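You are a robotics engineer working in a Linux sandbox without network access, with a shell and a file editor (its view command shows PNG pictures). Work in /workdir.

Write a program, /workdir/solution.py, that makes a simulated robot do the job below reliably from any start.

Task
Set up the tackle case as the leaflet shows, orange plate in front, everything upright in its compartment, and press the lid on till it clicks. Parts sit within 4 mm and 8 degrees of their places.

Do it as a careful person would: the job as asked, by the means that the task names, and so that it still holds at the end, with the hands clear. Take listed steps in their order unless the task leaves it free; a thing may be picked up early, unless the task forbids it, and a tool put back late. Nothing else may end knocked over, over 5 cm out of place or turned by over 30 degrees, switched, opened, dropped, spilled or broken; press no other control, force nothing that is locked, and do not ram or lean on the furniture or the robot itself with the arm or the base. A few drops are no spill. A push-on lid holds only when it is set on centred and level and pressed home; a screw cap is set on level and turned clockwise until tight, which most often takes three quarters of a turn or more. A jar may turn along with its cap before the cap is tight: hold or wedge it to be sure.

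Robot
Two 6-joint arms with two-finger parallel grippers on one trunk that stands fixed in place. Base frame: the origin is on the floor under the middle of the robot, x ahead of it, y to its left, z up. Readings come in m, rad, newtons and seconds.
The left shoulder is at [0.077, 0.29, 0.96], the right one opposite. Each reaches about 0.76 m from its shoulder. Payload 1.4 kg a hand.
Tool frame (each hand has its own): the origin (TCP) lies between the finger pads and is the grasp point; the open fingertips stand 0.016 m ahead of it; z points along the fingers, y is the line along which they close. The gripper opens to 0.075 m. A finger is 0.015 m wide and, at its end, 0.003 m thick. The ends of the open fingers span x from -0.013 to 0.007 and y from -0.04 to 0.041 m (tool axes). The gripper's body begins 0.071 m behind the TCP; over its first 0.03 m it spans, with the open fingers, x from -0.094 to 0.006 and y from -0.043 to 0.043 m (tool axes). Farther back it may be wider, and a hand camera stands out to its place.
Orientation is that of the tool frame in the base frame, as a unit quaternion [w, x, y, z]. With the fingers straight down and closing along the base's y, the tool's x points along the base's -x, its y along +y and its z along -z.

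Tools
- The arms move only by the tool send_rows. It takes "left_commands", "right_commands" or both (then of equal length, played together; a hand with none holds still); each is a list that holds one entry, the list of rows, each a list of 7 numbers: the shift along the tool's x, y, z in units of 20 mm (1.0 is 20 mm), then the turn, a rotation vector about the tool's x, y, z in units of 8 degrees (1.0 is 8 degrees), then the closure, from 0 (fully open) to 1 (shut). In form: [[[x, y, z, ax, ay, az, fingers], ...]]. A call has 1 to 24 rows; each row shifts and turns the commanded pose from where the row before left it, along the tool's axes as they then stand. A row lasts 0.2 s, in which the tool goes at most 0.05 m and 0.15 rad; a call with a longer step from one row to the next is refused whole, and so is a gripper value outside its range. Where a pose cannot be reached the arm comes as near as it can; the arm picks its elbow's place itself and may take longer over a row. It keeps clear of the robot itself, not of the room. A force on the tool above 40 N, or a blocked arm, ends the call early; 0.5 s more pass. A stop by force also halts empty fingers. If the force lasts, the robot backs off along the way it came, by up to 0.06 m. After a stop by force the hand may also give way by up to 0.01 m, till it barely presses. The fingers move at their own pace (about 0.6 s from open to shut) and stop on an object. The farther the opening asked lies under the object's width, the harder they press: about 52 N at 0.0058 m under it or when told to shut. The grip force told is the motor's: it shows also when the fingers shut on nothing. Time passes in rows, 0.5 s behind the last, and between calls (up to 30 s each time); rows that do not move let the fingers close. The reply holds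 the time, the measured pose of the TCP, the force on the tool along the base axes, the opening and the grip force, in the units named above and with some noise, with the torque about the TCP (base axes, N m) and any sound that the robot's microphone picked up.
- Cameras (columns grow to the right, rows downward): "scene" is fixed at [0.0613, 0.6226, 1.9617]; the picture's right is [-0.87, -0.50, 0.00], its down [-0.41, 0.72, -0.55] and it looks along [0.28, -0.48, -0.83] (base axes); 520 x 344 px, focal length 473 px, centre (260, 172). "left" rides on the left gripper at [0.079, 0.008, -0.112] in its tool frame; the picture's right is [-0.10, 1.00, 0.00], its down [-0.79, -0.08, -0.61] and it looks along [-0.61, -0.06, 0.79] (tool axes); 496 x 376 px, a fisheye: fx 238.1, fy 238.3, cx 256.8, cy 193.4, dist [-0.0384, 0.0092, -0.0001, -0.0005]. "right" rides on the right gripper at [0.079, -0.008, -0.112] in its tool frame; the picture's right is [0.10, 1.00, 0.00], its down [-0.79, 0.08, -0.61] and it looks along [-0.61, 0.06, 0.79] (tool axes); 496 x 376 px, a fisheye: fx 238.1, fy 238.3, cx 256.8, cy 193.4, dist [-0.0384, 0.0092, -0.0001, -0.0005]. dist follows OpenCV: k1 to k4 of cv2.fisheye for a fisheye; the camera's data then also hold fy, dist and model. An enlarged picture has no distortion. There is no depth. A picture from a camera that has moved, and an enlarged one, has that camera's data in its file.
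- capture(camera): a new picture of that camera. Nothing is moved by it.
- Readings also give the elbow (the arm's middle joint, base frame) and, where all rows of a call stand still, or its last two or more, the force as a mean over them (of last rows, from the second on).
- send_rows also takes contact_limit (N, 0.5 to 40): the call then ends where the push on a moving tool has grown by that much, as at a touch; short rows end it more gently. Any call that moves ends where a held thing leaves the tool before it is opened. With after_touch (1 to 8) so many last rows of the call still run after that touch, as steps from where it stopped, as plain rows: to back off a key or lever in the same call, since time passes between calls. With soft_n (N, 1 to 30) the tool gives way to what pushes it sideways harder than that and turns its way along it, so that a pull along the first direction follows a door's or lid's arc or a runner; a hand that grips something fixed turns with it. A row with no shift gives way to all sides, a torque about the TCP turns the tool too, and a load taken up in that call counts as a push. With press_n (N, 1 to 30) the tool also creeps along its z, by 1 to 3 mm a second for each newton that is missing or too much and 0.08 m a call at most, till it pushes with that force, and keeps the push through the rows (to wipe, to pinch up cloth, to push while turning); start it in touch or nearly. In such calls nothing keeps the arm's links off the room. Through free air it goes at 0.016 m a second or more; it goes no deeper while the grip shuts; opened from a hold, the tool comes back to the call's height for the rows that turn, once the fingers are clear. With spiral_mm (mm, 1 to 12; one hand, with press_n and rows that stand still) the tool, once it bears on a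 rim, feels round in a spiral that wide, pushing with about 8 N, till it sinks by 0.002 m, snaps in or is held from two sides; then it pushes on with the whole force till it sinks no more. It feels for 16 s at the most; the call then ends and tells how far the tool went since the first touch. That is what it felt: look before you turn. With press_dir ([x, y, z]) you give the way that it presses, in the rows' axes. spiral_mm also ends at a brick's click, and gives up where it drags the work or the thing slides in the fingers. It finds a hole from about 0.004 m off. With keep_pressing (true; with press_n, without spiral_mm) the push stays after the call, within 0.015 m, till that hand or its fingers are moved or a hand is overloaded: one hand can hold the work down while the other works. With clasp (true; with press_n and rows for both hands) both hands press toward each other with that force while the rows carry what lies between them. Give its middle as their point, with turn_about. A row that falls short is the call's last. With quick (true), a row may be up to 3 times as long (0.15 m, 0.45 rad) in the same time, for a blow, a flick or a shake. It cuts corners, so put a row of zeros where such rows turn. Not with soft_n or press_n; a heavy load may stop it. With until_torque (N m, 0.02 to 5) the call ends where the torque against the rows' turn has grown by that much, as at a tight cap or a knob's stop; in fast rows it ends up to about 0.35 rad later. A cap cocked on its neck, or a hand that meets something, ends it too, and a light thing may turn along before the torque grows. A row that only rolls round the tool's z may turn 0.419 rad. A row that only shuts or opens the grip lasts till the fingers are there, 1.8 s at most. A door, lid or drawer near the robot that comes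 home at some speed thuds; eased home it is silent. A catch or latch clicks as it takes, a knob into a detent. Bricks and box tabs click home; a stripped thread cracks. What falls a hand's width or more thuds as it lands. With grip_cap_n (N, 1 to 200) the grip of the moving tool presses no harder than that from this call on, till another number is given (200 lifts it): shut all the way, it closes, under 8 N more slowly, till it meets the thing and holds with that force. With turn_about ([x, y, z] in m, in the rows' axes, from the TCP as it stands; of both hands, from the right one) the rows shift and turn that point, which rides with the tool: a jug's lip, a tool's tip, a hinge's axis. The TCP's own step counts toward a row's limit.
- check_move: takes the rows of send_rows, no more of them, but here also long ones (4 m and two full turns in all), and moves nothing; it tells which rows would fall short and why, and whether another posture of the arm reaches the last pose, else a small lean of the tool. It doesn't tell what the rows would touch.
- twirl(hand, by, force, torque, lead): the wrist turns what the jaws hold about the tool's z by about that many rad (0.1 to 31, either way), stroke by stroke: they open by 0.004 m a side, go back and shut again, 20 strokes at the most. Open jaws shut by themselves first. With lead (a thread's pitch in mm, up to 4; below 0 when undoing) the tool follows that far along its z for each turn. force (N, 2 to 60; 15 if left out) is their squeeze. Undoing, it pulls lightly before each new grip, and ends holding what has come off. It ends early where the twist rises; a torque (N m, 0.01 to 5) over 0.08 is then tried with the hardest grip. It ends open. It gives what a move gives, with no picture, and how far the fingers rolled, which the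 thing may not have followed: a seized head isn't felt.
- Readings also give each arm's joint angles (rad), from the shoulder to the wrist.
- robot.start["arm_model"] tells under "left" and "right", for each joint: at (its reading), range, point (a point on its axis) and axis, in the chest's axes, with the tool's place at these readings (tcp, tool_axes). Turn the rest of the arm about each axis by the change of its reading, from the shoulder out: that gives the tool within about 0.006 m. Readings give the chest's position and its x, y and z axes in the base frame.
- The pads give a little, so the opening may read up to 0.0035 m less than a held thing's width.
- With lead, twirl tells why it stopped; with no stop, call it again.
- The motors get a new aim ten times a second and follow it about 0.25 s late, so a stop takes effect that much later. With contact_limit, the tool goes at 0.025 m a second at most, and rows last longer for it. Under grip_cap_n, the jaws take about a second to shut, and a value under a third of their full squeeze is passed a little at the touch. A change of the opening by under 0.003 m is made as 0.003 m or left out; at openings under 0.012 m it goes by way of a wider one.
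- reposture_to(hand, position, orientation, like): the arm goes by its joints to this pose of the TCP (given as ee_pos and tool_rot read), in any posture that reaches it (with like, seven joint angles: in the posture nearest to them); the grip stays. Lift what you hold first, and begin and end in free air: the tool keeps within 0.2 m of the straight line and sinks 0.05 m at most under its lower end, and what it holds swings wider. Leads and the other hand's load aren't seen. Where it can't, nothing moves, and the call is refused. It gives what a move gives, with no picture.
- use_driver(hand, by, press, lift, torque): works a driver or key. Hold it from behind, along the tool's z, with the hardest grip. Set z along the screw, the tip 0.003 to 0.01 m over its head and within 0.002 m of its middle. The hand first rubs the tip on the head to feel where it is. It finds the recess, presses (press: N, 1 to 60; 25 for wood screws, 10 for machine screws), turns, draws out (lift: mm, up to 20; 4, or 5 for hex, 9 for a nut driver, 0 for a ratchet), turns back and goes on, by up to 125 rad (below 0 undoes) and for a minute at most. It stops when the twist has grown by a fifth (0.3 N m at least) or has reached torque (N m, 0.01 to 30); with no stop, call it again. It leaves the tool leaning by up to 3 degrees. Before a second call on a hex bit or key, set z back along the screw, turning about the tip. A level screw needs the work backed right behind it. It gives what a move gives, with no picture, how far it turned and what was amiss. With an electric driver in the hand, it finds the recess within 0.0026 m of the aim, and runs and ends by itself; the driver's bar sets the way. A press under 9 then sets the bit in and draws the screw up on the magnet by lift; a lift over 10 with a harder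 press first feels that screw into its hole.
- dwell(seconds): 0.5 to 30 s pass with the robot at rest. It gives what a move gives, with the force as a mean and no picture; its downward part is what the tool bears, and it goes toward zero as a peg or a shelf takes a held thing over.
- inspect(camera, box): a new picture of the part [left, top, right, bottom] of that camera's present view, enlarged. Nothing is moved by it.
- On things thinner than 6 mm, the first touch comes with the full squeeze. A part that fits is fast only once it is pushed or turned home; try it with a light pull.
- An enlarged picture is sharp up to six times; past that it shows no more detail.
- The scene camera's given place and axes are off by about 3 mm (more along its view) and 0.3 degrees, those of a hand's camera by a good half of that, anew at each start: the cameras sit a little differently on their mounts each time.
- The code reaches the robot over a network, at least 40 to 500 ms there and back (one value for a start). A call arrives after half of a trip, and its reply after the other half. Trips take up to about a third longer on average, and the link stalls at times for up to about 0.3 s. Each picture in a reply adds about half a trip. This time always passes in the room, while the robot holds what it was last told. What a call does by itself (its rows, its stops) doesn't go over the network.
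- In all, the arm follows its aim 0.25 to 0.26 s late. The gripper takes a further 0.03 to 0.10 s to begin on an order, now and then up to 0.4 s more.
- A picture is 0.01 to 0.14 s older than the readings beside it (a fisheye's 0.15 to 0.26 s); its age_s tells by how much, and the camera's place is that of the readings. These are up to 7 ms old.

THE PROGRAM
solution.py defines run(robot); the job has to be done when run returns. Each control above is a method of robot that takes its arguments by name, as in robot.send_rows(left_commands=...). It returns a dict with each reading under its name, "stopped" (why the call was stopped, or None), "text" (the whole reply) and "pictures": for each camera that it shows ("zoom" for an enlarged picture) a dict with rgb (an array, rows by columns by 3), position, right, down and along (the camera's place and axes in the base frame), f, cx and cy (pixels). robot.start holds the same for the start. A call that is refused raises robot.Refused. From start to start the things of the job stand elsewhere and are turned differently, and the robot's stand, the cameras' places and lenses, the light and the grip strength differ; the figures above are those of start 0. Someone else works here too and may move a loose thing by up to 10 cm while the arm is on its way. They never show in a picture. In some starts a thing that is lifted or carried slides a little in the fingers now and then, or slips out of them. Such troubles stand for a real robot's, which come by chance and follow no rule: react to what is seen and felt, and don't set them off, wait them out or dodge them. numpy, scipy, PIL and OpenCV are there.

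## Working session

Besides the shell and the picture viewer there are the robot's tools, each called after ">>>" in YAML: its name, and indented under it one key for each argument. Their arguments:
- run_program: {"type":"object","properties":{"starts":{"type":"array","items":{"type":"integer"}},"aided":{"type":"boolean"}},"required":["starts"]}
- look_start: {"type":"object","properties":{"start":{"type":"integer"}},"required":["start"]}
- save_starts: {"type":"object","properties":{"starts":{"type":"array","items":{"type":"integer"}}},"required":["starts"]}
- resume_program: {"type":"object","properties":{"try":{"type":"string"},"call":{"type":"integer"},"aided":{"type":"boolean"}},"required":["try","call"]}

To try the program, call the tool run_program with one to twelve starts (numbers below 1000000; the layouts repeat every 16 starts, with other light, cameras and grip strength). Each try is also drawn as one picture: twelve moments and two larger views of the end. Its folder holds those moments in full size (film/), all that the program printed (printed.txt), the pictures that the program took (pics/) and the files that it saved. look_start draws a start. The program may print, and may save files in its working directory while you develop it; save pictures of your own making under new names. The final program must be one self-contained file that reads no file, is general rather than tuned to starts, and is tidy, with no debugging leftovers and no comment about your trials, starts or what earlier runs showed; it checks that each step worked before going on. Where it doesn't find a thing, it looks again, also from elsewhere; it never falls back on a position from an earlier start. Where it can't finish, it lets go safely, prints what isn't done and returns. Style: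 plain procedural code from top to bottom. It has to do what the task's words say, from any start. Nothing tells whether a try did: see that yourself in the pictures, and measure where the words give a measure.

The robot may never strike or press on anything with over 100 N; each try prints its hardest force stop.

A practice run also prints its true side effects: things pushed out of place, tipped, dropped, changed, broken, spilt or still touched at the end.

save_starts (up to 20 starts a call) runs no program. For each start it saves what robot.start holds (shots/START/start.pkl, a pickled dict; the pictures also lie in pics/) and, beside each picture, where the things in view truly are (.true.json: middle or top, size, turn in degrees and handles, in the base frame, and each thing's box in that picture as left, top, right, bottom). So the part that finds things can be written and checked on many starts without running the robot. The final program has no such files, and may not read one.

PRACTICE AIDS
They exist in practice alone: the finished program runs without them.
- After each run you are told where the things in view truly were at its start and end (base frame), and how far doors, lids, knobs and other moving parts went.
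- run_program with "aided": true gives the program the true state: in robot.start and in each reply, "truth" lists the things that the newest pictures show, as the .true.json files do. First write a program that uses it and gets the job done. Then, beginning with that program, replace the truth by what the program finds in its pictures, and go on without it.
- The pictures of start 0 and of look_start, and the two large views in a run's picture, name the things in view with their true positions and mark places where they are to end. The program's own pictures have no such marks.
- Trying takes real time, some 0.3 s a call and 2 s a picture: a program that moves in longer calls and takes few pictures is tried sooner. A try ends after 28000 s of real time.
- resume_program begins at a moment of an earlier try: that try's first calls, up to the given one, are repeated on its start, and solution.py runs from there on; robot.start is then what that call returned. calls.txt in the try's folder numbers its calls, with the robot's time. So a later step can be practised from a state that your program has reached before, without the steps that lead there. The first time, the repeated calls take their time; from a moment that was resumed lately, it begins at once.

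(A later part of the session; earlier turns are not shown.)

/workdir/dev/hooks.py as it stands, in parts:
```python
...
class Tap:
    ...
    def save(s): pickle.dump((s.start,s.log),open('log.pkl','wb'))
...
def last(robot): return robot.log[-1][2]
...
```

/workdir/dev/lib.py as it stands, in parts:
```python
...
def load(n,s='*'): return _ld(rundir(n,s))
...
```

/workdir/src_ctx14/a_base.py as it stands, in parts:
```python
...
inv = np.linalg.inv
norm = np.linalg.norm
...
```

```bash
cd /workdir; head -30 runs/090_start283/calls.txt; tail -30 runs/090_start283/calls.txt; cat runs/090_start283/printed.txt | head
```

```text
1 0.9 s reposture_to
2 3.4 s send_rows
3 4.4 s reposture_to
4 7.7 s send_rows
5 8.9 s send_rows
6 9.2 s capture
7 9.8 s capture
8 12.8 s send_rows
9 13.1 s capture
10 18.2 s send_rows
11 18.5 s capture
12 21.9 s send_rows
13 22.3 s capture
14 25.9 s send_rows
15 29.4 s send_rows
16 34.2 s send_rows
17 35.4 s send_rows
18 35.8 s capture
19 36.3 s capture
20 39.2 s send_rows
21 39.6 s capture
22 44.6 s send_rows
23 45.0 s capture
24 48.7 s send_rows
25 49.0 s capture
26 52.0 s send_rows
27 52.4 s capture
28 54.4 s send_rows
29 54.7 s capture
30 58.4 s send_rows
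853 1578.5 s send_rows
854 1579.9 s send_rows
855 1580.2 s inspect
856 1581.8 s send_rows
857 1583.5 s send_rows
858 1584.9 s send_rows
859 1586.4 s send_rows
860 1587.6 s send_rows
861 1589.4 s send_rows
862 1591.8 s send_rows
863 1594.7 s send_rows
864 1599.9 s send_rows
865 1605.2 s send_rows
866 1605.5 s capture
867 1606.0 s inspect
868 1607.7 s send_rows
869 1608.9 s send_rows
870 1609.2 s capture
871 1610.6 s send_rows
872 1611.8 s send_rows
873 1613.1 s send_rows
874 1614.5 s send_rows
875 1617.5 s send_rows
876 1620.6 s send_rows
877 1622.0 s send_rows
878 1623.5 s send_rows
879 1625.5 s send_rows
880 1626.5 s reposture_to
881 1630.2 s send_rows
882 1633.7 s send_rows
```

```bash
cd /workdir; cat > /tmp/m.py <<'E'
from PIL import Image
import glob,os
for s in (283,284,289):
    im=Image.open(f'runs/090_start{s}/film.png'); print(im.size)
ims=[]
for s in (283,284,289,290):
    im=Image.open(f'runs/090_start{s}/film.png').convert('RGB')
    W,H=im.size
    ims.append(im.crop((0,int(H*0.58),W,H)))
W,H=ims[0].size
out=Image.new('RGB',(W,H*len(ims)))
for i,im in enumerate(ims): out.paste(im,(0,i*H))
out.save('/tmp/ends.png'); print(out.size)
E
python3 /tmp/m.py
```

```text
(1280, 1000)
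(1280, 1000)
(1280, 1000)
(1280, 1680)
```

View /tmp/ends.png

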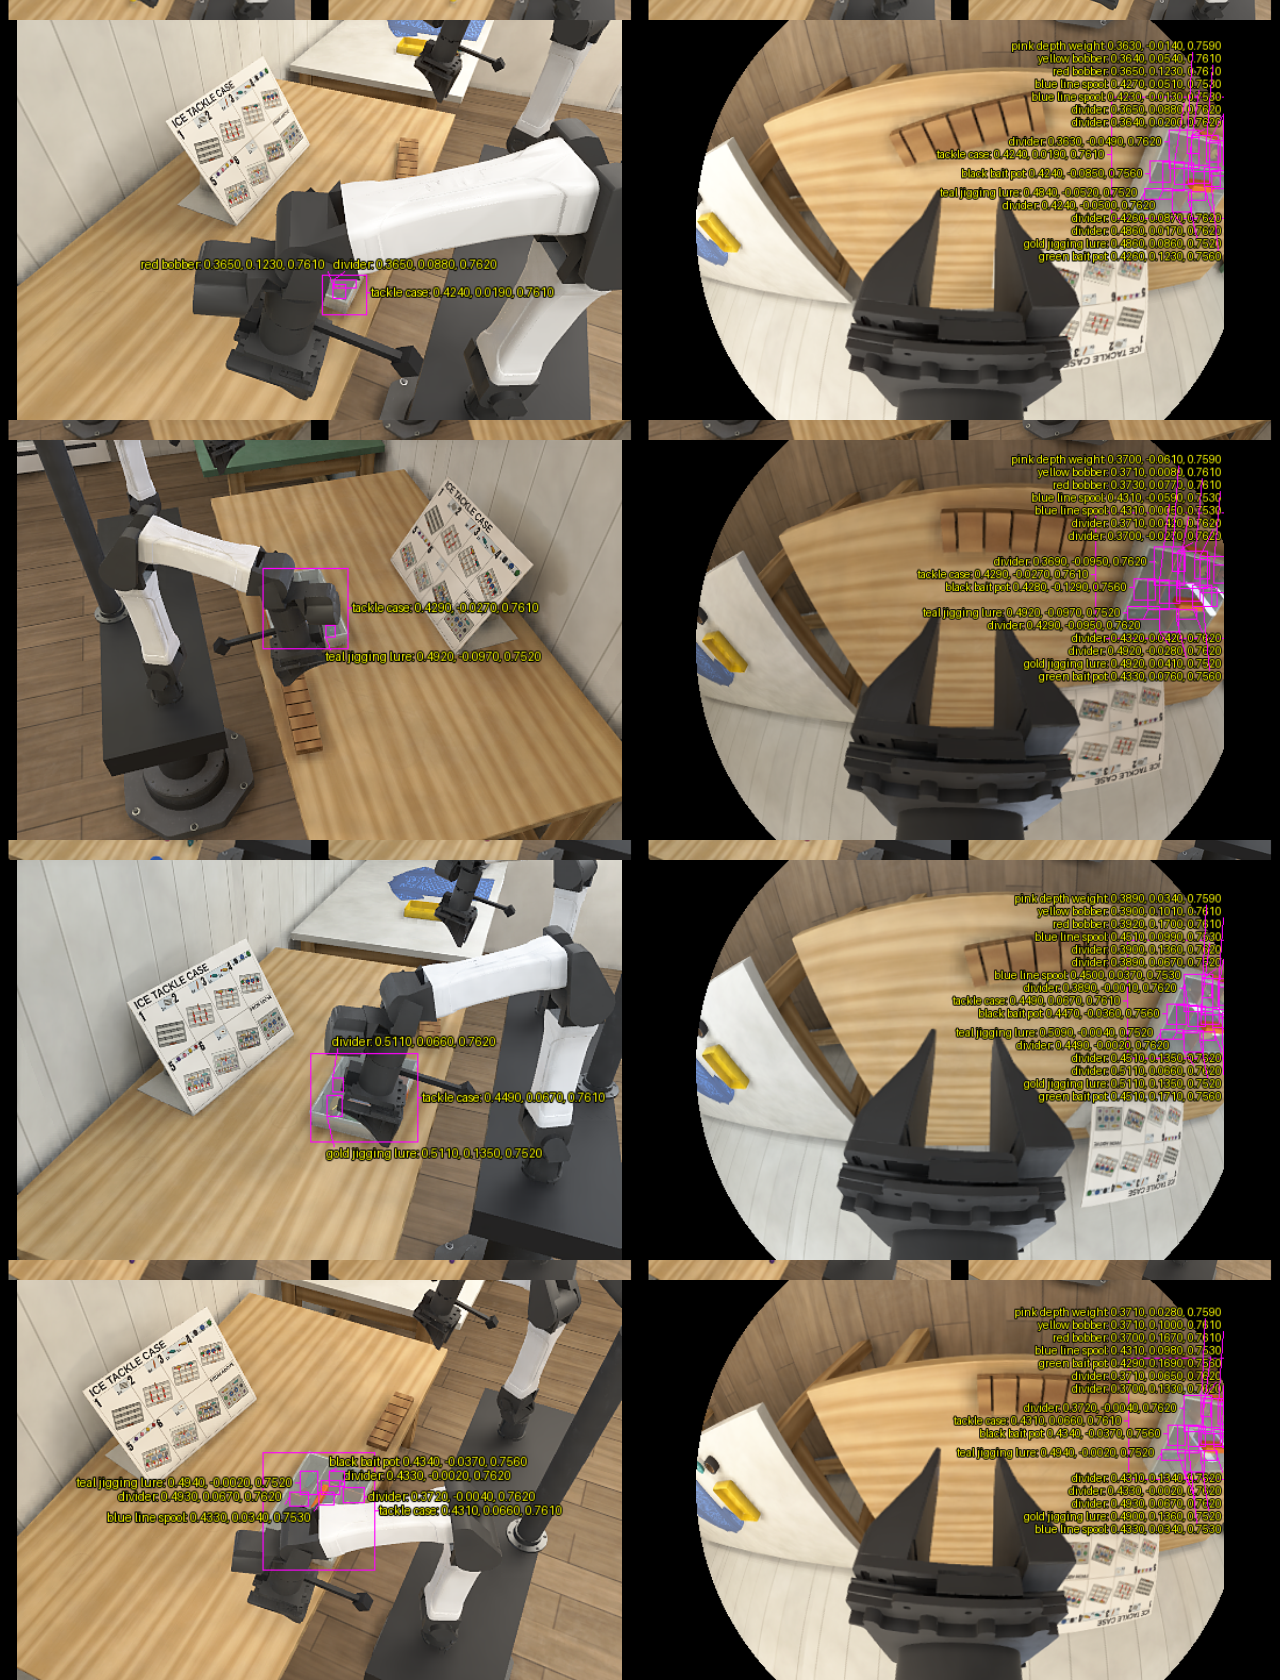

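```bash
cd /workdir; grep -n "^def " solution.py | awk -F'[ (]' '{printf "%s ", $2}'; echo; sed -n '/^def run/,$p' solution.py; for s in 280 283 290; do ls runs/090_start$s/pics/*.png | sed 's/.*\///' | sort -n | tail -30 | tr '\n' ' '; echo; done
```

```text
about pose flat nudge offset gap apart apply raised heading wrap attitude grid read_pose camera_pose make_arm link_angles forward inverse joint_error stand tool_pose eye_pose joints_for case_pose loosen_case correct slopes note_posture take_readings begin send drive glide inch get_in_step set_opening squeeze block turned mirrored footprint hand_parts rim_points pixels project on_level sample cover snap tint balance table_edge seat_camera consensus rim_profiles fit_rim best_row case_misses rim_holds absorb track_case spot_case kind fallen by_waist place leaflet silhouette outline compartment behind_wall in_sight edge_profiles fit_outline lengthwise blob_shape guess_poses filled in_case loose missing on_lid small_parts within share_of near_enough lid_poses patches sighting sightings credit spot is_level leeway overlap weight_of is_packed supersedes notice prism prisms_of case_prisms table_prisms obstacles clearance touching finger_points body_points hovering strain crowding awkwardness grips slants opening_for taking_costs lays laying_poses packing_costs laying_costs free_arms fetching_costs transfers free_spots reaching_costs detour best_pull stand_costs case_route swept blocking best_stand best_stroke lookout other nearer above drawn_in at_ease rise travel descend step_back visit find_case calibrate plate_in_front look overlook peer survey find measure forget still_there gripped check_grip after_slip let_go take lay put_down relay set_aside clear_access set_upright doubtful look_closer slide_case stand_case keep_stand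 arrive set_up_case side_view watch_divider seated review_slot slot_in draw_in press press_on in_place careful put_in hand_over advance pack fill_case run 
def run(robot):
    w = begin(robot)
    try:
        set_up_case(w)
        fill_case(w)
    except (Unfinished, robot.Refused) as reason:
        print(f"Stopped: {reason}. Not in place:", ", ".join(each.sort.name for each in w.places if not each.filled))
    for arm in sorted(w.arms, key=lambda arm: not arm.held):
        try:
            if arm.held:
                careful(put_down, w, arm)
            arm.post = None
            step_back(w, arm)
        except (Unfinished, robot.Refused) as reason:
            print("The hand could not be cleared:", reason)
744_left.png 745_zoom.png 748_left.png 749_zoom.png 752_zoom.png 763_left.png 765_zoom.png 777_left.png 781_left.png 782_zoom.png 785_zoom.png 792_left.png 794_zoom.png 806_left.png 807_zoom.png 811_left.png 812_zoom.png 815_zoom.png 822_left.png 824_zoom.png 838_right.png 839_zoom.png 841_right.png 842_zoom.png 846_right.png 847_zoom.png 850_zoom.png 860_right.png 861_zoom.png 864_right.png 
852_left.png 854_zoom.png 869_right.png 870_zoom.png 873_left.png 874_zoom.png 877_right.png 878_zoom.png 881_left.png 882_zoom.png 884_left.png 885_zoom.png 888_right.png 889_zoom.png 891_right.png 892_zoom.png 896_left.png 897_zoom.png 899_left.png 900_zoom.png 903_right.png 904_zoom.png 906_right.png 907_zoom.png 911_right.png 912_zoom.png 915_zoom.png 926_right.png 927_zoom.png 930_right.png 
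1195_right.png 1196_zoom.png 1200_left.png 1201_zoom.png 1203_left.png 1204_zoom.png 1206_left.png 1207_zoom.png 1210_right.png 1211_zoom.png 1214_left.png 1215_zoom.png 1217_left.png 1218_zoom.png 1220_left.png 1221_zoom.png 1224_right.png 1225_zoom.png 1229_right.png 1230_zoom.png 1232_right.png 1235_right.png 1236_zoom.png 1239_right.png 1242_right.png 1243_zoom.png 1246_zoom.png 1256_right.png 1257_zoom.png 1260_right.png 
```

```bash
cd /workdir; cat > /tmp/m2.py <<'E'
from PIL import Image, ImageDraw
import glob,os,re
out=Image.new('RGB',(4*420,3*420))
for i,s in enumerate(range(280,292)):
    fs=sorted(glob.glob(f'runs/090_start{s}/pics/*_zoom.png'),key=lambda f:int(os.path.basename(f).split('_')[0]))
    im=Image.open(fs[-1]).convert('RGB').resize((420,420))
    ImageDraw.Draw(im).text((4,4),f'{s} {os.path.basename(fs[-1])}',fill=(255,0,0))
    out.paste(im,((i%4)*420,(i//4)*420))
out.save('/tmp/last.png')
E
python3 /tmp/m2.py; sed -n '/^def press(/,/^def in_place/p' solution.py; sed -n '/^def fill_case/,/^def run/p' solution.py
```

```text
def press(w, arm, **push):
    """Pushes straight down for two seconds."""
    send(w, arm, [arm.aim], rest=10, grip_cap_n=50, press_dir=(-tool_pose(w, arm)[2, :3]).tolist(), **push)
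    arm.aim, arm.in_step = arm.q, False


def press_on(w, plan, target):
    """Sets the held lid on, in a loose grip that lets it settle, presses it and eases off. Tells whether it clicked."""
    arm = plan.arm

    def tool(height):
        return raised(case_pose(w) @ target.pose @ plan.turn @ inv(arm.held.pose), height)

    visit(w, arm, above(arm, tool(0)))
    if not track_case(w, snap(w, arm)):
        step_back(w, arm)
        find_case(w, other(w, arm))
        keep_stand(w)
        visit(w, arm, above(arm, tool(0)))
    check_grip(w, arm)
    descend(w, arm, tool(0), 0.028, 0.022)
    track_case(w, snap(w, arm))
    for _ in range(5):
        descend(w, arm, tool(0), 0.018, 0.014)
        miss = gap(tool_pose(w, arm), tool(0))
        if norm(miss[:2]) < 0.0014 and abs(miss[5]) < 0.01:
            break
    for height in (0.007, -0.001):
        inch(w, arm, tool(height), 0.0007, free=False, grip_cap_n=6)
    w.heard = ""
    for push in ({"press_n": 18}, {"press_n": 30}, {"press_n": 30, "spiral_mm": 5}):
        if "snap" not in w.heard:
            press(w, arm, **push)
    press(w, arm, press_n=1)
    loosen_case(w, 0.001, 0.005)
    left = tool_pose(w, arm) @ arm.held.pose
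    w.things.append(sighting(LID, flat(*left[:2, 3], heading(left), RIM - 0.002)))
    let_go(w, arm, opening_for(LID, 0.01))
    return "snap" in w.heard


# ---------------------------------------------------------------- packing

def in_place(w, target, allowed):
def fill_case(w):
    """Packs the parts in the leaflet's order. If anything has fallen, all are checked again before the lid goes on."""
    *parts, lid = w.places
    for review in (True, True, False):
        for target in parts:
            if not target.filled:
                pack(w, target)
        for target in parts:
            if review and w.upset and target.sort is not DIVIDERS:
                target.filled = False
                target.filled = in_place(w, target, 0.0037)
        if all(target.filled for target in parts):
            return pack(w, lid)
    raise Unfinished("the parts do not stay in their places")


def run(robot):
```

View /tmp/last.png

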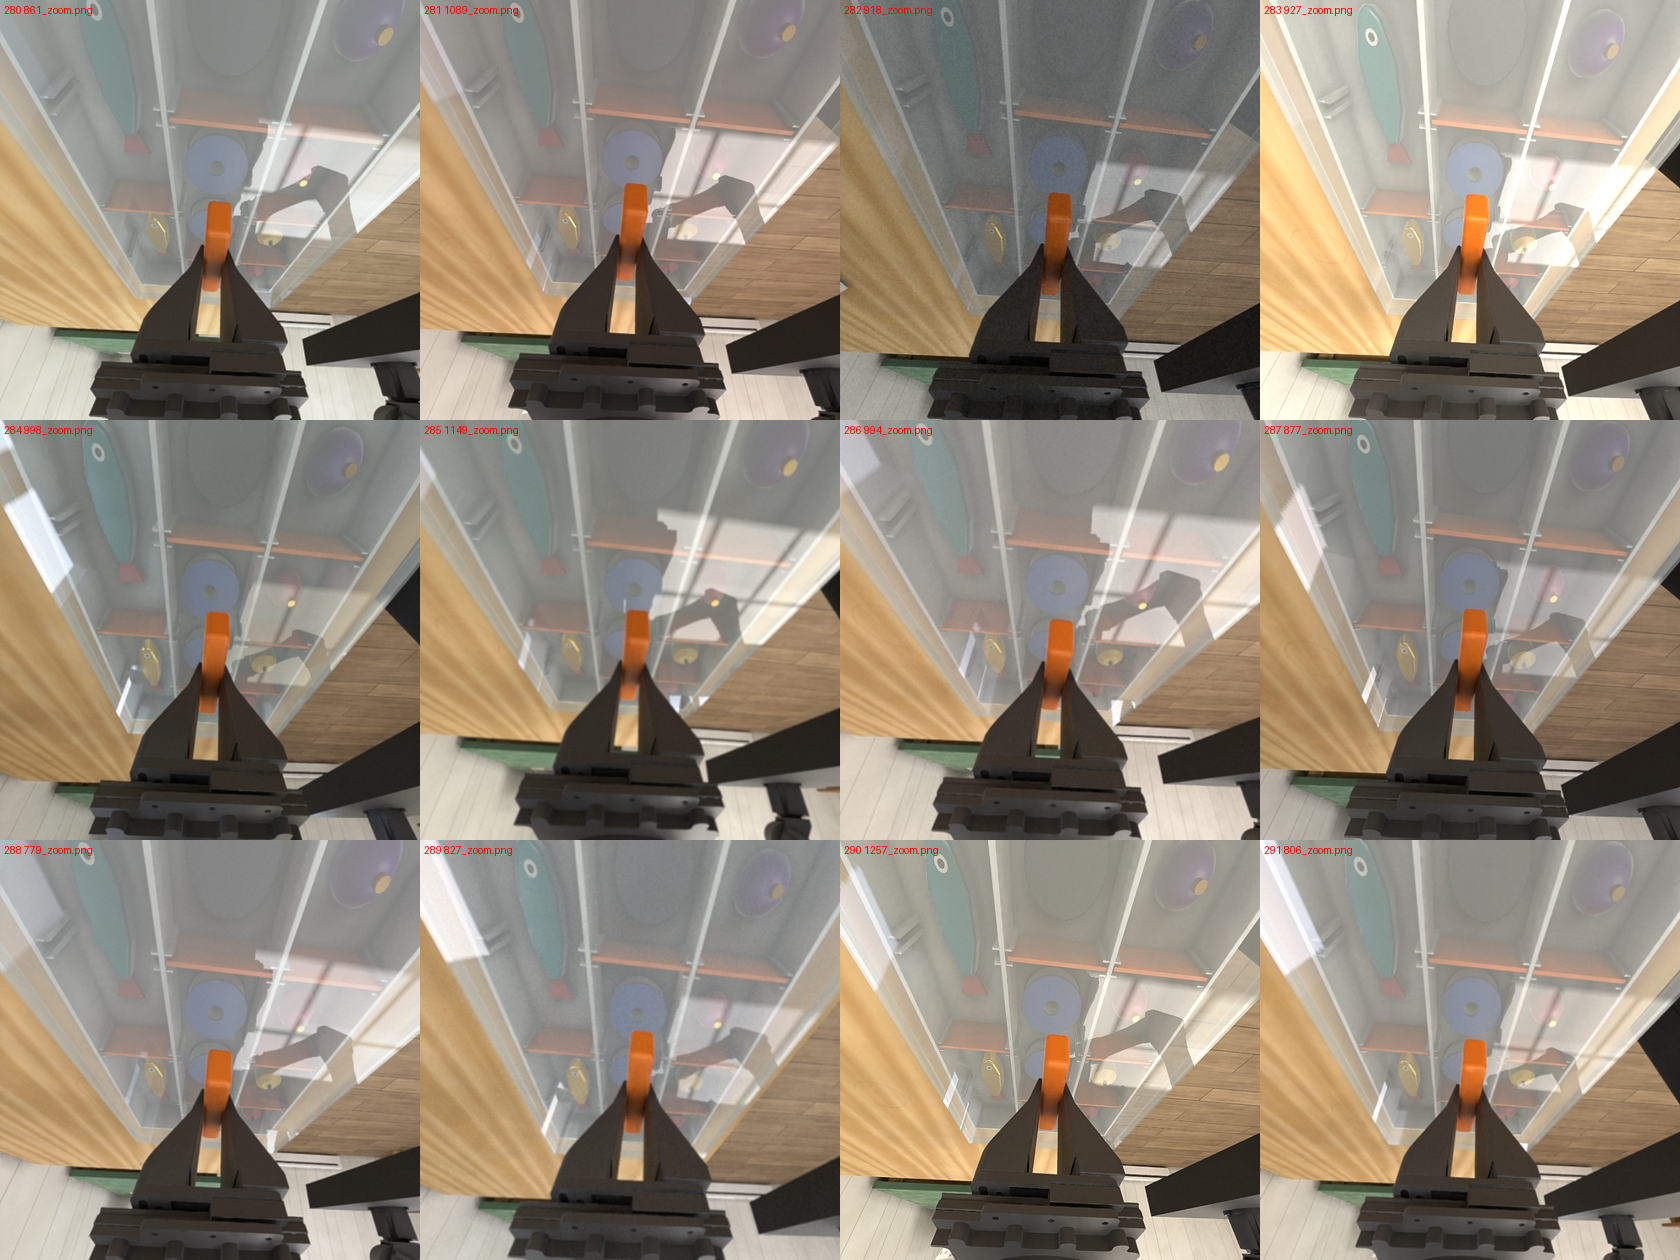

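```bash
cd /workdir; grep -n "upset" solution.py; sed -n '/^def check_grip/,/^def let_go/p' solution.py; sed -n '/^def careful/,/^def fill_case/p' solution.py; for s in $(seq 280 291); do echo -n "$s: "; ls runs/090_start$s/pics/*.png | sed 's/.*\///' | sort -n | tail -44 | sed 's/[0-9]*_//; s/\(.\).*/\1/' | tr -d '\n'; echo; done; grep -v -E "^[0-9]+ [0-9.]+ s [a-z_]+$" runs/090_start2*/calls.txt | head -20
```

```text
258:    """All that is known of the world, w. It is upset once anything has fallen. It grows restless, and varies its
263:        upset=False, restless=0, random=np.random.default_rng(0), edge=0.24, back=None, middle=None, stand=None,
1040:        ground = CASE_FLOOR if in_case(w, point) else LID_TOP * (w.upset and sort is not LID and on_lid(w, point))
1046:        if sort is LID and w.upset:
1052:        if w.upset and not (view.lens.get("model") == "fisheye" and any(seen.merit > 0.8 for seen in here)):
1089:            if alike or not w.upset or (seen.merit < 0.8 and each.sort is not DIVIDERS):
1101:    sought = w.upset and sure and any(sort is seen.sort.upright for sort in missing(w))
1706:        w.upset |= not loose(w, sort)
1735:        w.upset |= w.restless > 0.8
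1763:    T, arm.held, w.upset = tool_pose(w, arm), None, True
1859:    w.upset |= miss[2] > 0.01
1934:    return w.upset and thing.doubt > 0 and thing.sort not in (DIVIDERS, LID)
1940:    w.upset |= w.restless > 0.8
2213:        w.upset |= not target.filled
2256:    if w.upset and strays:
2258:    if w.upset and attempt and target.sort is DIVIDERS:
2308:            if review and w.upset and target.sort is not DIVIDERS:
def check_grip(w, arm):
    """Measures how the held thing sits in the fingers."""
    held = arm.held
    spread = [0.003, 0.003, 0.0015, 0, 0, 0.08 * (held.sort.symmetry > 0)]
    T = measure(w, arm, held.sort.parts, tool_pose(w, arm) @ held.pose, spread, 0.6 if held.sort is LID else 0.45)
    if T is not None:
        held.pose = inv(tool_pose(w, arm)) @ T


def after_slip(w, arm):
    """Clears the hand that has lost its load, and looks where that fell."""
    T, arm.held, w.upset = tool_pose(w, arm), None, True
    rise(w, arm)
    set_opening(w, arm, FULL_OPENING)
    for each in w.arms:
        each.post = None
    if in_case(w, flat(*T[:2, 3]), 0.02):
        look(w, peer(w, T[:2, 3]))
    for height, aside in ((0.2, -0.3), (0.13, 0.2)):
        look(w, overlook(w, T[:2, 3], height, aside))


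def let_go(w, arm, width):
def careful(step, w, *details):
    """Does a step in which something is carried; if that slips, sees where it went."""
    try:
        step(w, *details)
    except Slipped as slip:
        after_slip(w, *slip.args)


def put_in(w, plan, target, allowed):
    """Carries out a plan for filling a place, and checks the outcome."""
    if not take(w, plan):
        return
    if target.sort is LID:
        target.filled = press_on(w, plan, target)
    elif target.sort is DIVIDERS:
        target.filled = slot_in(w, plan, target)
        w.upset |= not target.filled
    else:
        lay(w, plan.arm, lambda: case_pose(w) @ target.pose @ plan.turn)
        target.filled = in_place(w, target, allowed)
    if not target.filled:
        look(w, plan.arm)


def hand_over(w, lying, target):
    """Picks a flat divider up by its ends and stands it in the air, where the other hand takes it by its faces.
    One whose ends are not free is first moved by its long edges."""
    def effort(plan):
        fingers = (plan.goal @ plan.hold)[:3, 2]
        taking = strain(w, other(w, plan.arm), raised(plan.goal @ lying.sort.rest @ grips(DIVIDERS)[0], 0.03))
        return plan.cost + taking.min() + 10 * fingers[1] * plan.arm.side + 20 * max(-fingers[2], 0)

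    stands = flat(*grid([0.38, 0.45], [-0.06, 0.06], np.arange(0, 360, 20) * DEG).T, 0.17) @ inv(lying.sort.rest)
    plan = min(transfers(w, lying, stands), key=effort, default=None)
    if plan is None or lying.pose[2, 3] > 0.01:
        lying.sort, lying.pose = CROSSWISE_DIVIDER, lying.pose @ lying.sort.rest @ inv(CROSSWISE_DIVIDER.rest)
        set_aside(w, lying, [])
        forget(w, lying)
        return
    if effort(plan) > 8 + w.restless:
        return set_aside(w, lying, [], flat(0.45, 0, 0, 0.17) @ lying.sort.rightings[0])
    if take(w, plan):
        giver = plan.arm
        giver.post = plan.goal @ plan.hold
        visit(w, giver, giver.post)
        standing = sighting(DIVIDERS, tool_pose(w, giver) @ giver.held.pose @ lying.sort.rest)
        for _ in range(4):
            for onward in transfers(w, standing, [case_pose(w) @ target.pose] if giver.held else []):
                put_in(w, onward, target, 0)
        if giver.held:
            giver.post = None
            put_down(w, giver)
            look(w, giver)


def advance(w, target, attempt):
    """Takes one step towards filling a place: clears it, rights the part, brings it nearer, or puts it in."""
    goal, allowed = case_pose(w) @ target.pose, min(0.0027 + 0.0002 * attempt, 0.0035)
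    strays = [thing for thing in w.things if thing.sort.upright is not target.sort and in_case(w, thing.pose)]
    if w.upset and strays:
        return look_closer(w, strays[0]) if doubtful(w, strays[0]) else set_aside(w, strays[0], [])
    if w.upset and attempt and target.sort is DIVIDERS:
        review_slot(w, target)
        if target.filled:
            return
    things = find(w, target.sort)
    things = ([thing for thing in things if in_case(w, thing.pose)]
              or [thing for thing in things if thing.sort is target.sort] or things)
    props = touching(w, things[0].sort, things[0].pose)
    if props and attempt % 3 == 2:
        return set_aside(w, props[0], [])
    if doubtful(w, things[0]):
        return look_closer(w, things[0])
    if things[0].sort is FLAT_DIVIDER:
        return hand_over(w, things[0], target)
    if things[0].sort.rightings:
        return set_upright(w, things[0])
    limit = attempt + (5 if target.sort is LID else 16)
    plans = [plan for thing in things if thing.sort is target.sort for plan in transfers(w, thing, [goal])]
    plan = min((plan for plan in plans if plan.cost < limit), key=lambda plan: plan.cost, default=None)
    if plan is not None:
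        return put_in(w, plan, target, allowed)
    if in_case(w, things[0].pose) and target.sort not in (DIVIDERS, LID):
        target.filled = in_place(w, target, 0.0035)
    if not target.filled:
        set_aside(w, things[0], [], goal)


def pack(w, target):
    """Fills a place, in as many steps as it takes."""
    if target.sort is not DIVIDERS:
        for arm in w.arms:
            arm.post = None
    for attempt in range(32):
        keep_stand(w)
        w.restless = 0.3 * attempt
        careful(advance, w, target, attempt)
        if target.filled:
            w.things = [thing for thing in w.things if norm(gap(thing.pose, case_pose(w) @ target.pose)[:2]) > 0.015]
            return
    raise Unfinished(f"the {target.sort.name} could not be put in its place")


def fill_case(w):
280: rzrzzrzlzlzzlzlzlzzlzllzzlzlzlzzlzrzrzrzzrzr
281: lzllzzlzrzlzrzlzlzrzrzlzlzrzrzrzzrrrzrrzzrzr
282: lzzlzlzlzzlzlzlzzlzlzlzzlzrzrzrzzrrrzrrzzrzr
283: rrzzrzrzlzllzzlzrzlzrzlzlzrzrzlzlzrzrzrzzrzr
284: llzzlzrzlzllzzlzrzlzrzlzlzrzrzlzlzrzrzrzzrzr
285: zzlzrzlzllzzlzrzrzlzrzlzlzrzrzlzlzrzrzrzzrzr
286: lzlrzzrzrzlzzlzlzlzzlzlzlzzlzlzlzzlzrzrzzrzr
287: zlzzlzrzrzzrzlzlzzlzlzlzzlzrzlzzlzrzrzrzzrzr
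288: zrzlzzlzlzlzzlzlzlzzlzrzlzzlzrzrzrzzrrrzzrzr
289: zlzzlzrzlzzlzlzlzzlzlzlzzlzlzlzzlzrzrzrzzrzr
290: lzlzllzzlzrzlzrzlzlzlzrzlzlzlzrzrzrrzrrzzrzr
291: rzrzlzzlzlzlzzlzrzlzzlzllzzlzrzlzzlzrzrzzrzr
```

```bash
cd /workdir; sed -n '/^def look(/,/^def measure/p' solution.py; sed -n 1850,1862p solution.py; cat runs/090_start283/pics/930_right.json | head -c 700
```

```text
def look(w, arm):
    """Keeps the case and the loose things up to date from where the hand is. Returns the picture."""
    view = snap(w, arm)
    track_case(w, view)
    notice(w, view)
    return view


def overlook(w, point, height, aside):
    """Brings the nearer hand to where its camera looks steeply down on a point; returns its arm."""
    arm = nearer(w, point)
    out = point - arm.base[:2]
    reach = np.clip(norm(out), 0.25, 0.6)
    yaw, lean = np.arctan2(out[1], out[0]), np.interp(reach, [0.42, 0.6], [8, 36]) * DEG
    T = pose([*(arm.base[:2] + out / norm(out) * reach), height], attitude(yaw + aside, lean))
    visit(w, arm, at_ease(w, arm, T))
    return arm


def peer(w, point):
    """Brings the nearer hand to where its camera is straight above a point, to see past the walls; returns its arm."""
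    arm = nearer(w, point)
    turns = attitude(*(grid(np.arange(-105, 106, 15), [-20, -10, 0], np.arange(-40, 41, 10)) * DEG).T)
    poses = pose(np.r_[point, 0.22] - turns @ arm.mount[:3, 3], turns)
    down = pixels(arm.lens, -(poses @ arm.mount)[:, 2, :3])
    costs = strain(w, arm, poses) + (norm(down - [arm.lens["cx"], arm.lens["cy"]], axis=1) / 100) ** 2
    costs += 0.1 * np.maximum(70 - down[:, 1], 0) + 0.5 * w.random.random(len(costs))
    if costs.min() > 10:
        return overlook(w, point, 0.16, 0)
    visit(w, arm, poses[costs.argmin()])
    return arm


def survey(w, lookouts, enough=lambda: False):
    """Looks over the table with both hands in turn, until it has seen enough. Returns the pictures."""
    views = []
    for arm in sorted(free_arms(w), key=lambda arm: arm.side * tool_pose(w, arm)[1, 3]):
        for place in lookouts:
            if not enough():
                visit(w, arm, lookout(arm, *place))
                views.append(look(w, arm))
    return views


def find(w, sort):
    """The loose things of a sort. If none is known, it searches the table and the case."""
    for lookouts in (TABLE_LOOKOUTS, TABLE_LOOKOUTS + MORE_LOOKOUTS):
        survey(w, lookouts, lambda: loose(w, sort))
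        w.upset |= not loose(w, sort)
        for point in grid([0.04, -0.04], [0.07, -0.07], [0]):
            if not loose(w, sort):
                look(w, peer(w, apply(case_pose(w), point[None])[0, :2]))
    if not loose(w, sort):
        raise Unfinished(f"no {sort.name} was found")
    return loose(w, sort)


def measure(w, arm, parts, T, spread, least=0.45):
    for _ in range(4):
        descend(w, arm, tool(0), 0.013, 0.008, 0.004)
        for height in (0.0005, -0.001):
            inch(w, arm, tool(height), free=False)
            miss = gap(tool_pose(w, arm) @ arm.held.pose, goal())
            if miss[2] < 0.004:
                break
        if norm(miss[:2]) < (0.0013 if in_case(w, goal()) else 0.01) and miss[2] < 0.006:
            break
    w.upset |= miss[2] > 0.01
    widths = [opening_for(sort, spare) for spare in (0.009, 0.007, 0.005, 0.004, 0.003)]
    roomy = [width for width in widths if crowding(tool_pose(w, arm), width, obstacles(w)) < 3]
    let_go(w, arm, max(roomy + [opening_for(sort, RELEASE_GAP)]))
{"position": [0.4295, -0.091, 0.919], "right": [-0.9978, -0.064, 0.016], "down": [-0.0253, 0.5947, 0.8035], "along": [-0.061, 0.8014, -0.595], "f": 238.1, "cx": 256.8, "cy": 193.4, "fy": 238.3, "dist": [-0.0384, 0.0092, -0.0001, -0.0005], "model": "fisheye", "age_s": 0.221}
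```

```bash
cd /workdir; cat > /tmp/slips.py <<'E'
import json,glob,os,numpy as np
from PIL import Image, ImageDraw
def tcp(j,side):
    s=1 if side=='left' else -1
    C=np.array([[-0.10*s,1,0],[-0.79,-0.08*s,-0.61],[-0.61,-0.06*s,0.79]]).T
    B=np.array([j['right'],j['down'],j['along']]).T
    R=B@np.linalg.inv(C)
    return np.array(j['position'])-R@np.array([0.079,0.008*s,-0.112]),R
hits=[]
for s in range(280,292):
    fs=sorted([f for f in glob.glob(f'runs/090_start{s}/pics/*.json') if f.endswith(('left.json','right.json'))],key=lambda f:int(os.path.basename(f).split('_')[0]))
    P=[]
    for f in fs:
        side='left' if 'left' in os.path.basename(f) else 'right'
        p,R=tcp(json.load(open(f)),side); P.append((f,side,p,R))
    out=[]
    for i in range(len(P)-1):
        a,b=P[i],P[i+1]
        if a[1]==b[1] and abs(a[2][2]-0.94)<0.02 and abs(b[2][2]-0.87)<0.02 and np.linalg.norm((a[2]-b[2])[:2])<0.03:
            out.append((os.path.basename(a[0])[:-5],np.round(a[2],2).tolist())); hits.append((s,P[i-1][0],a[0],b[0]))
    print(s,out)
W,H=400,303
out=Image.new('RGB',(3*W*2 if len(hits)>5 else 3*W,H*((len(hits)+1)//2 if len(hits)>5 else max(1,len(hits)))))
for k,h in enumerate(hits):
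    for c,f in enumerate(h[1:]):
        im=Image.open(f[:-5]+'.png').convert('RGB').resize((W,H)); ImageDraw.Draw(im).text((4,4),f'{h[0]} {os.path.basename(f)}',fill=(255,255,0))
        out.paste(im,((c+3*(k%2))*W,(k//2)*H) if len(hits)>5 else (c*W,k*H))
out.save('/tmp/slips.png'); print(out.size)
E
python3 /tmp/slips.py
```

```text
280 []
281 [('545_left', [0.5, 0.08, 0.94])]
282 []
283 [('794_right', [0.35, -0.24, 0.94])]
284 [('160_right', [0.31, -0.07, 0.94])]
285 [('378_right', [0.42, -0.23, 0.94])]
286 []
287 []
288 [('759_right', [0.57, -0.57, 0.95])]
289 []
290 []
291 []
(1200, 1515)
```

View /tmp/slips.png

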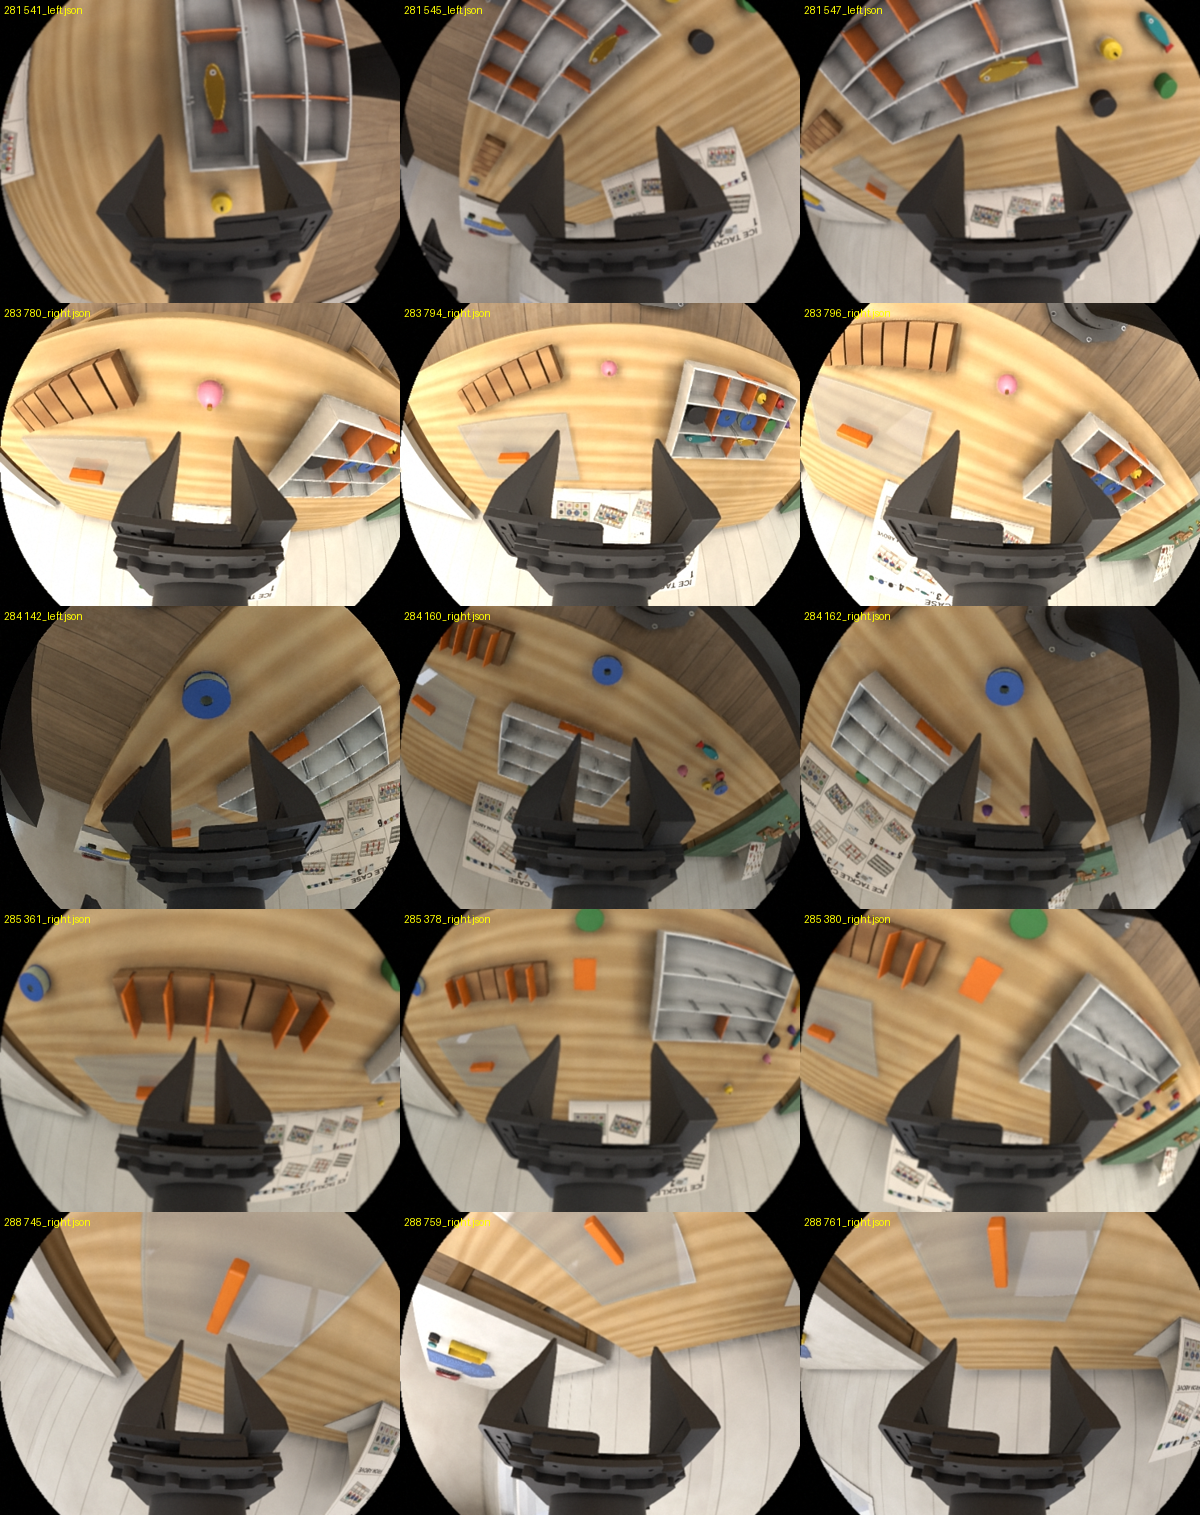

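```bash
cd /workdir; cat > /tmp/m3.py <<'E'
from PIL import Image, ImageDraw
import glob,os,sys
s=290
fs=sorted([f for f in glob.glob(f'runs/090_start{s}/pics/*.png') if f.endswith(('left.png','right.png'))],key=lambda f:int(os.path.basename(f).split('_')[0]))
print(len(fs))
W,H=150,114; cols=13
fs=fs[10:]
rows=(len(fs)+cols-1)//cols
out=Image.new('RGB',(cols*W,rows*H))
for i,f in enumerate(fs):
    im=Image.open(f).convert('RGB').crop((70,0,430,274)).resize((W,H)); ImageDraw.Draw(im).text((2,2),os.path.basename(f)[:-4],fill=(255,0,0))
    out.paste(im,((i%cols)*W,(i//cols)*H))
out.save('/tmp/s290.png'); print(out.size)
E
python3 /tmp/m3.py
```

```text
156
(1950, 1368)
```

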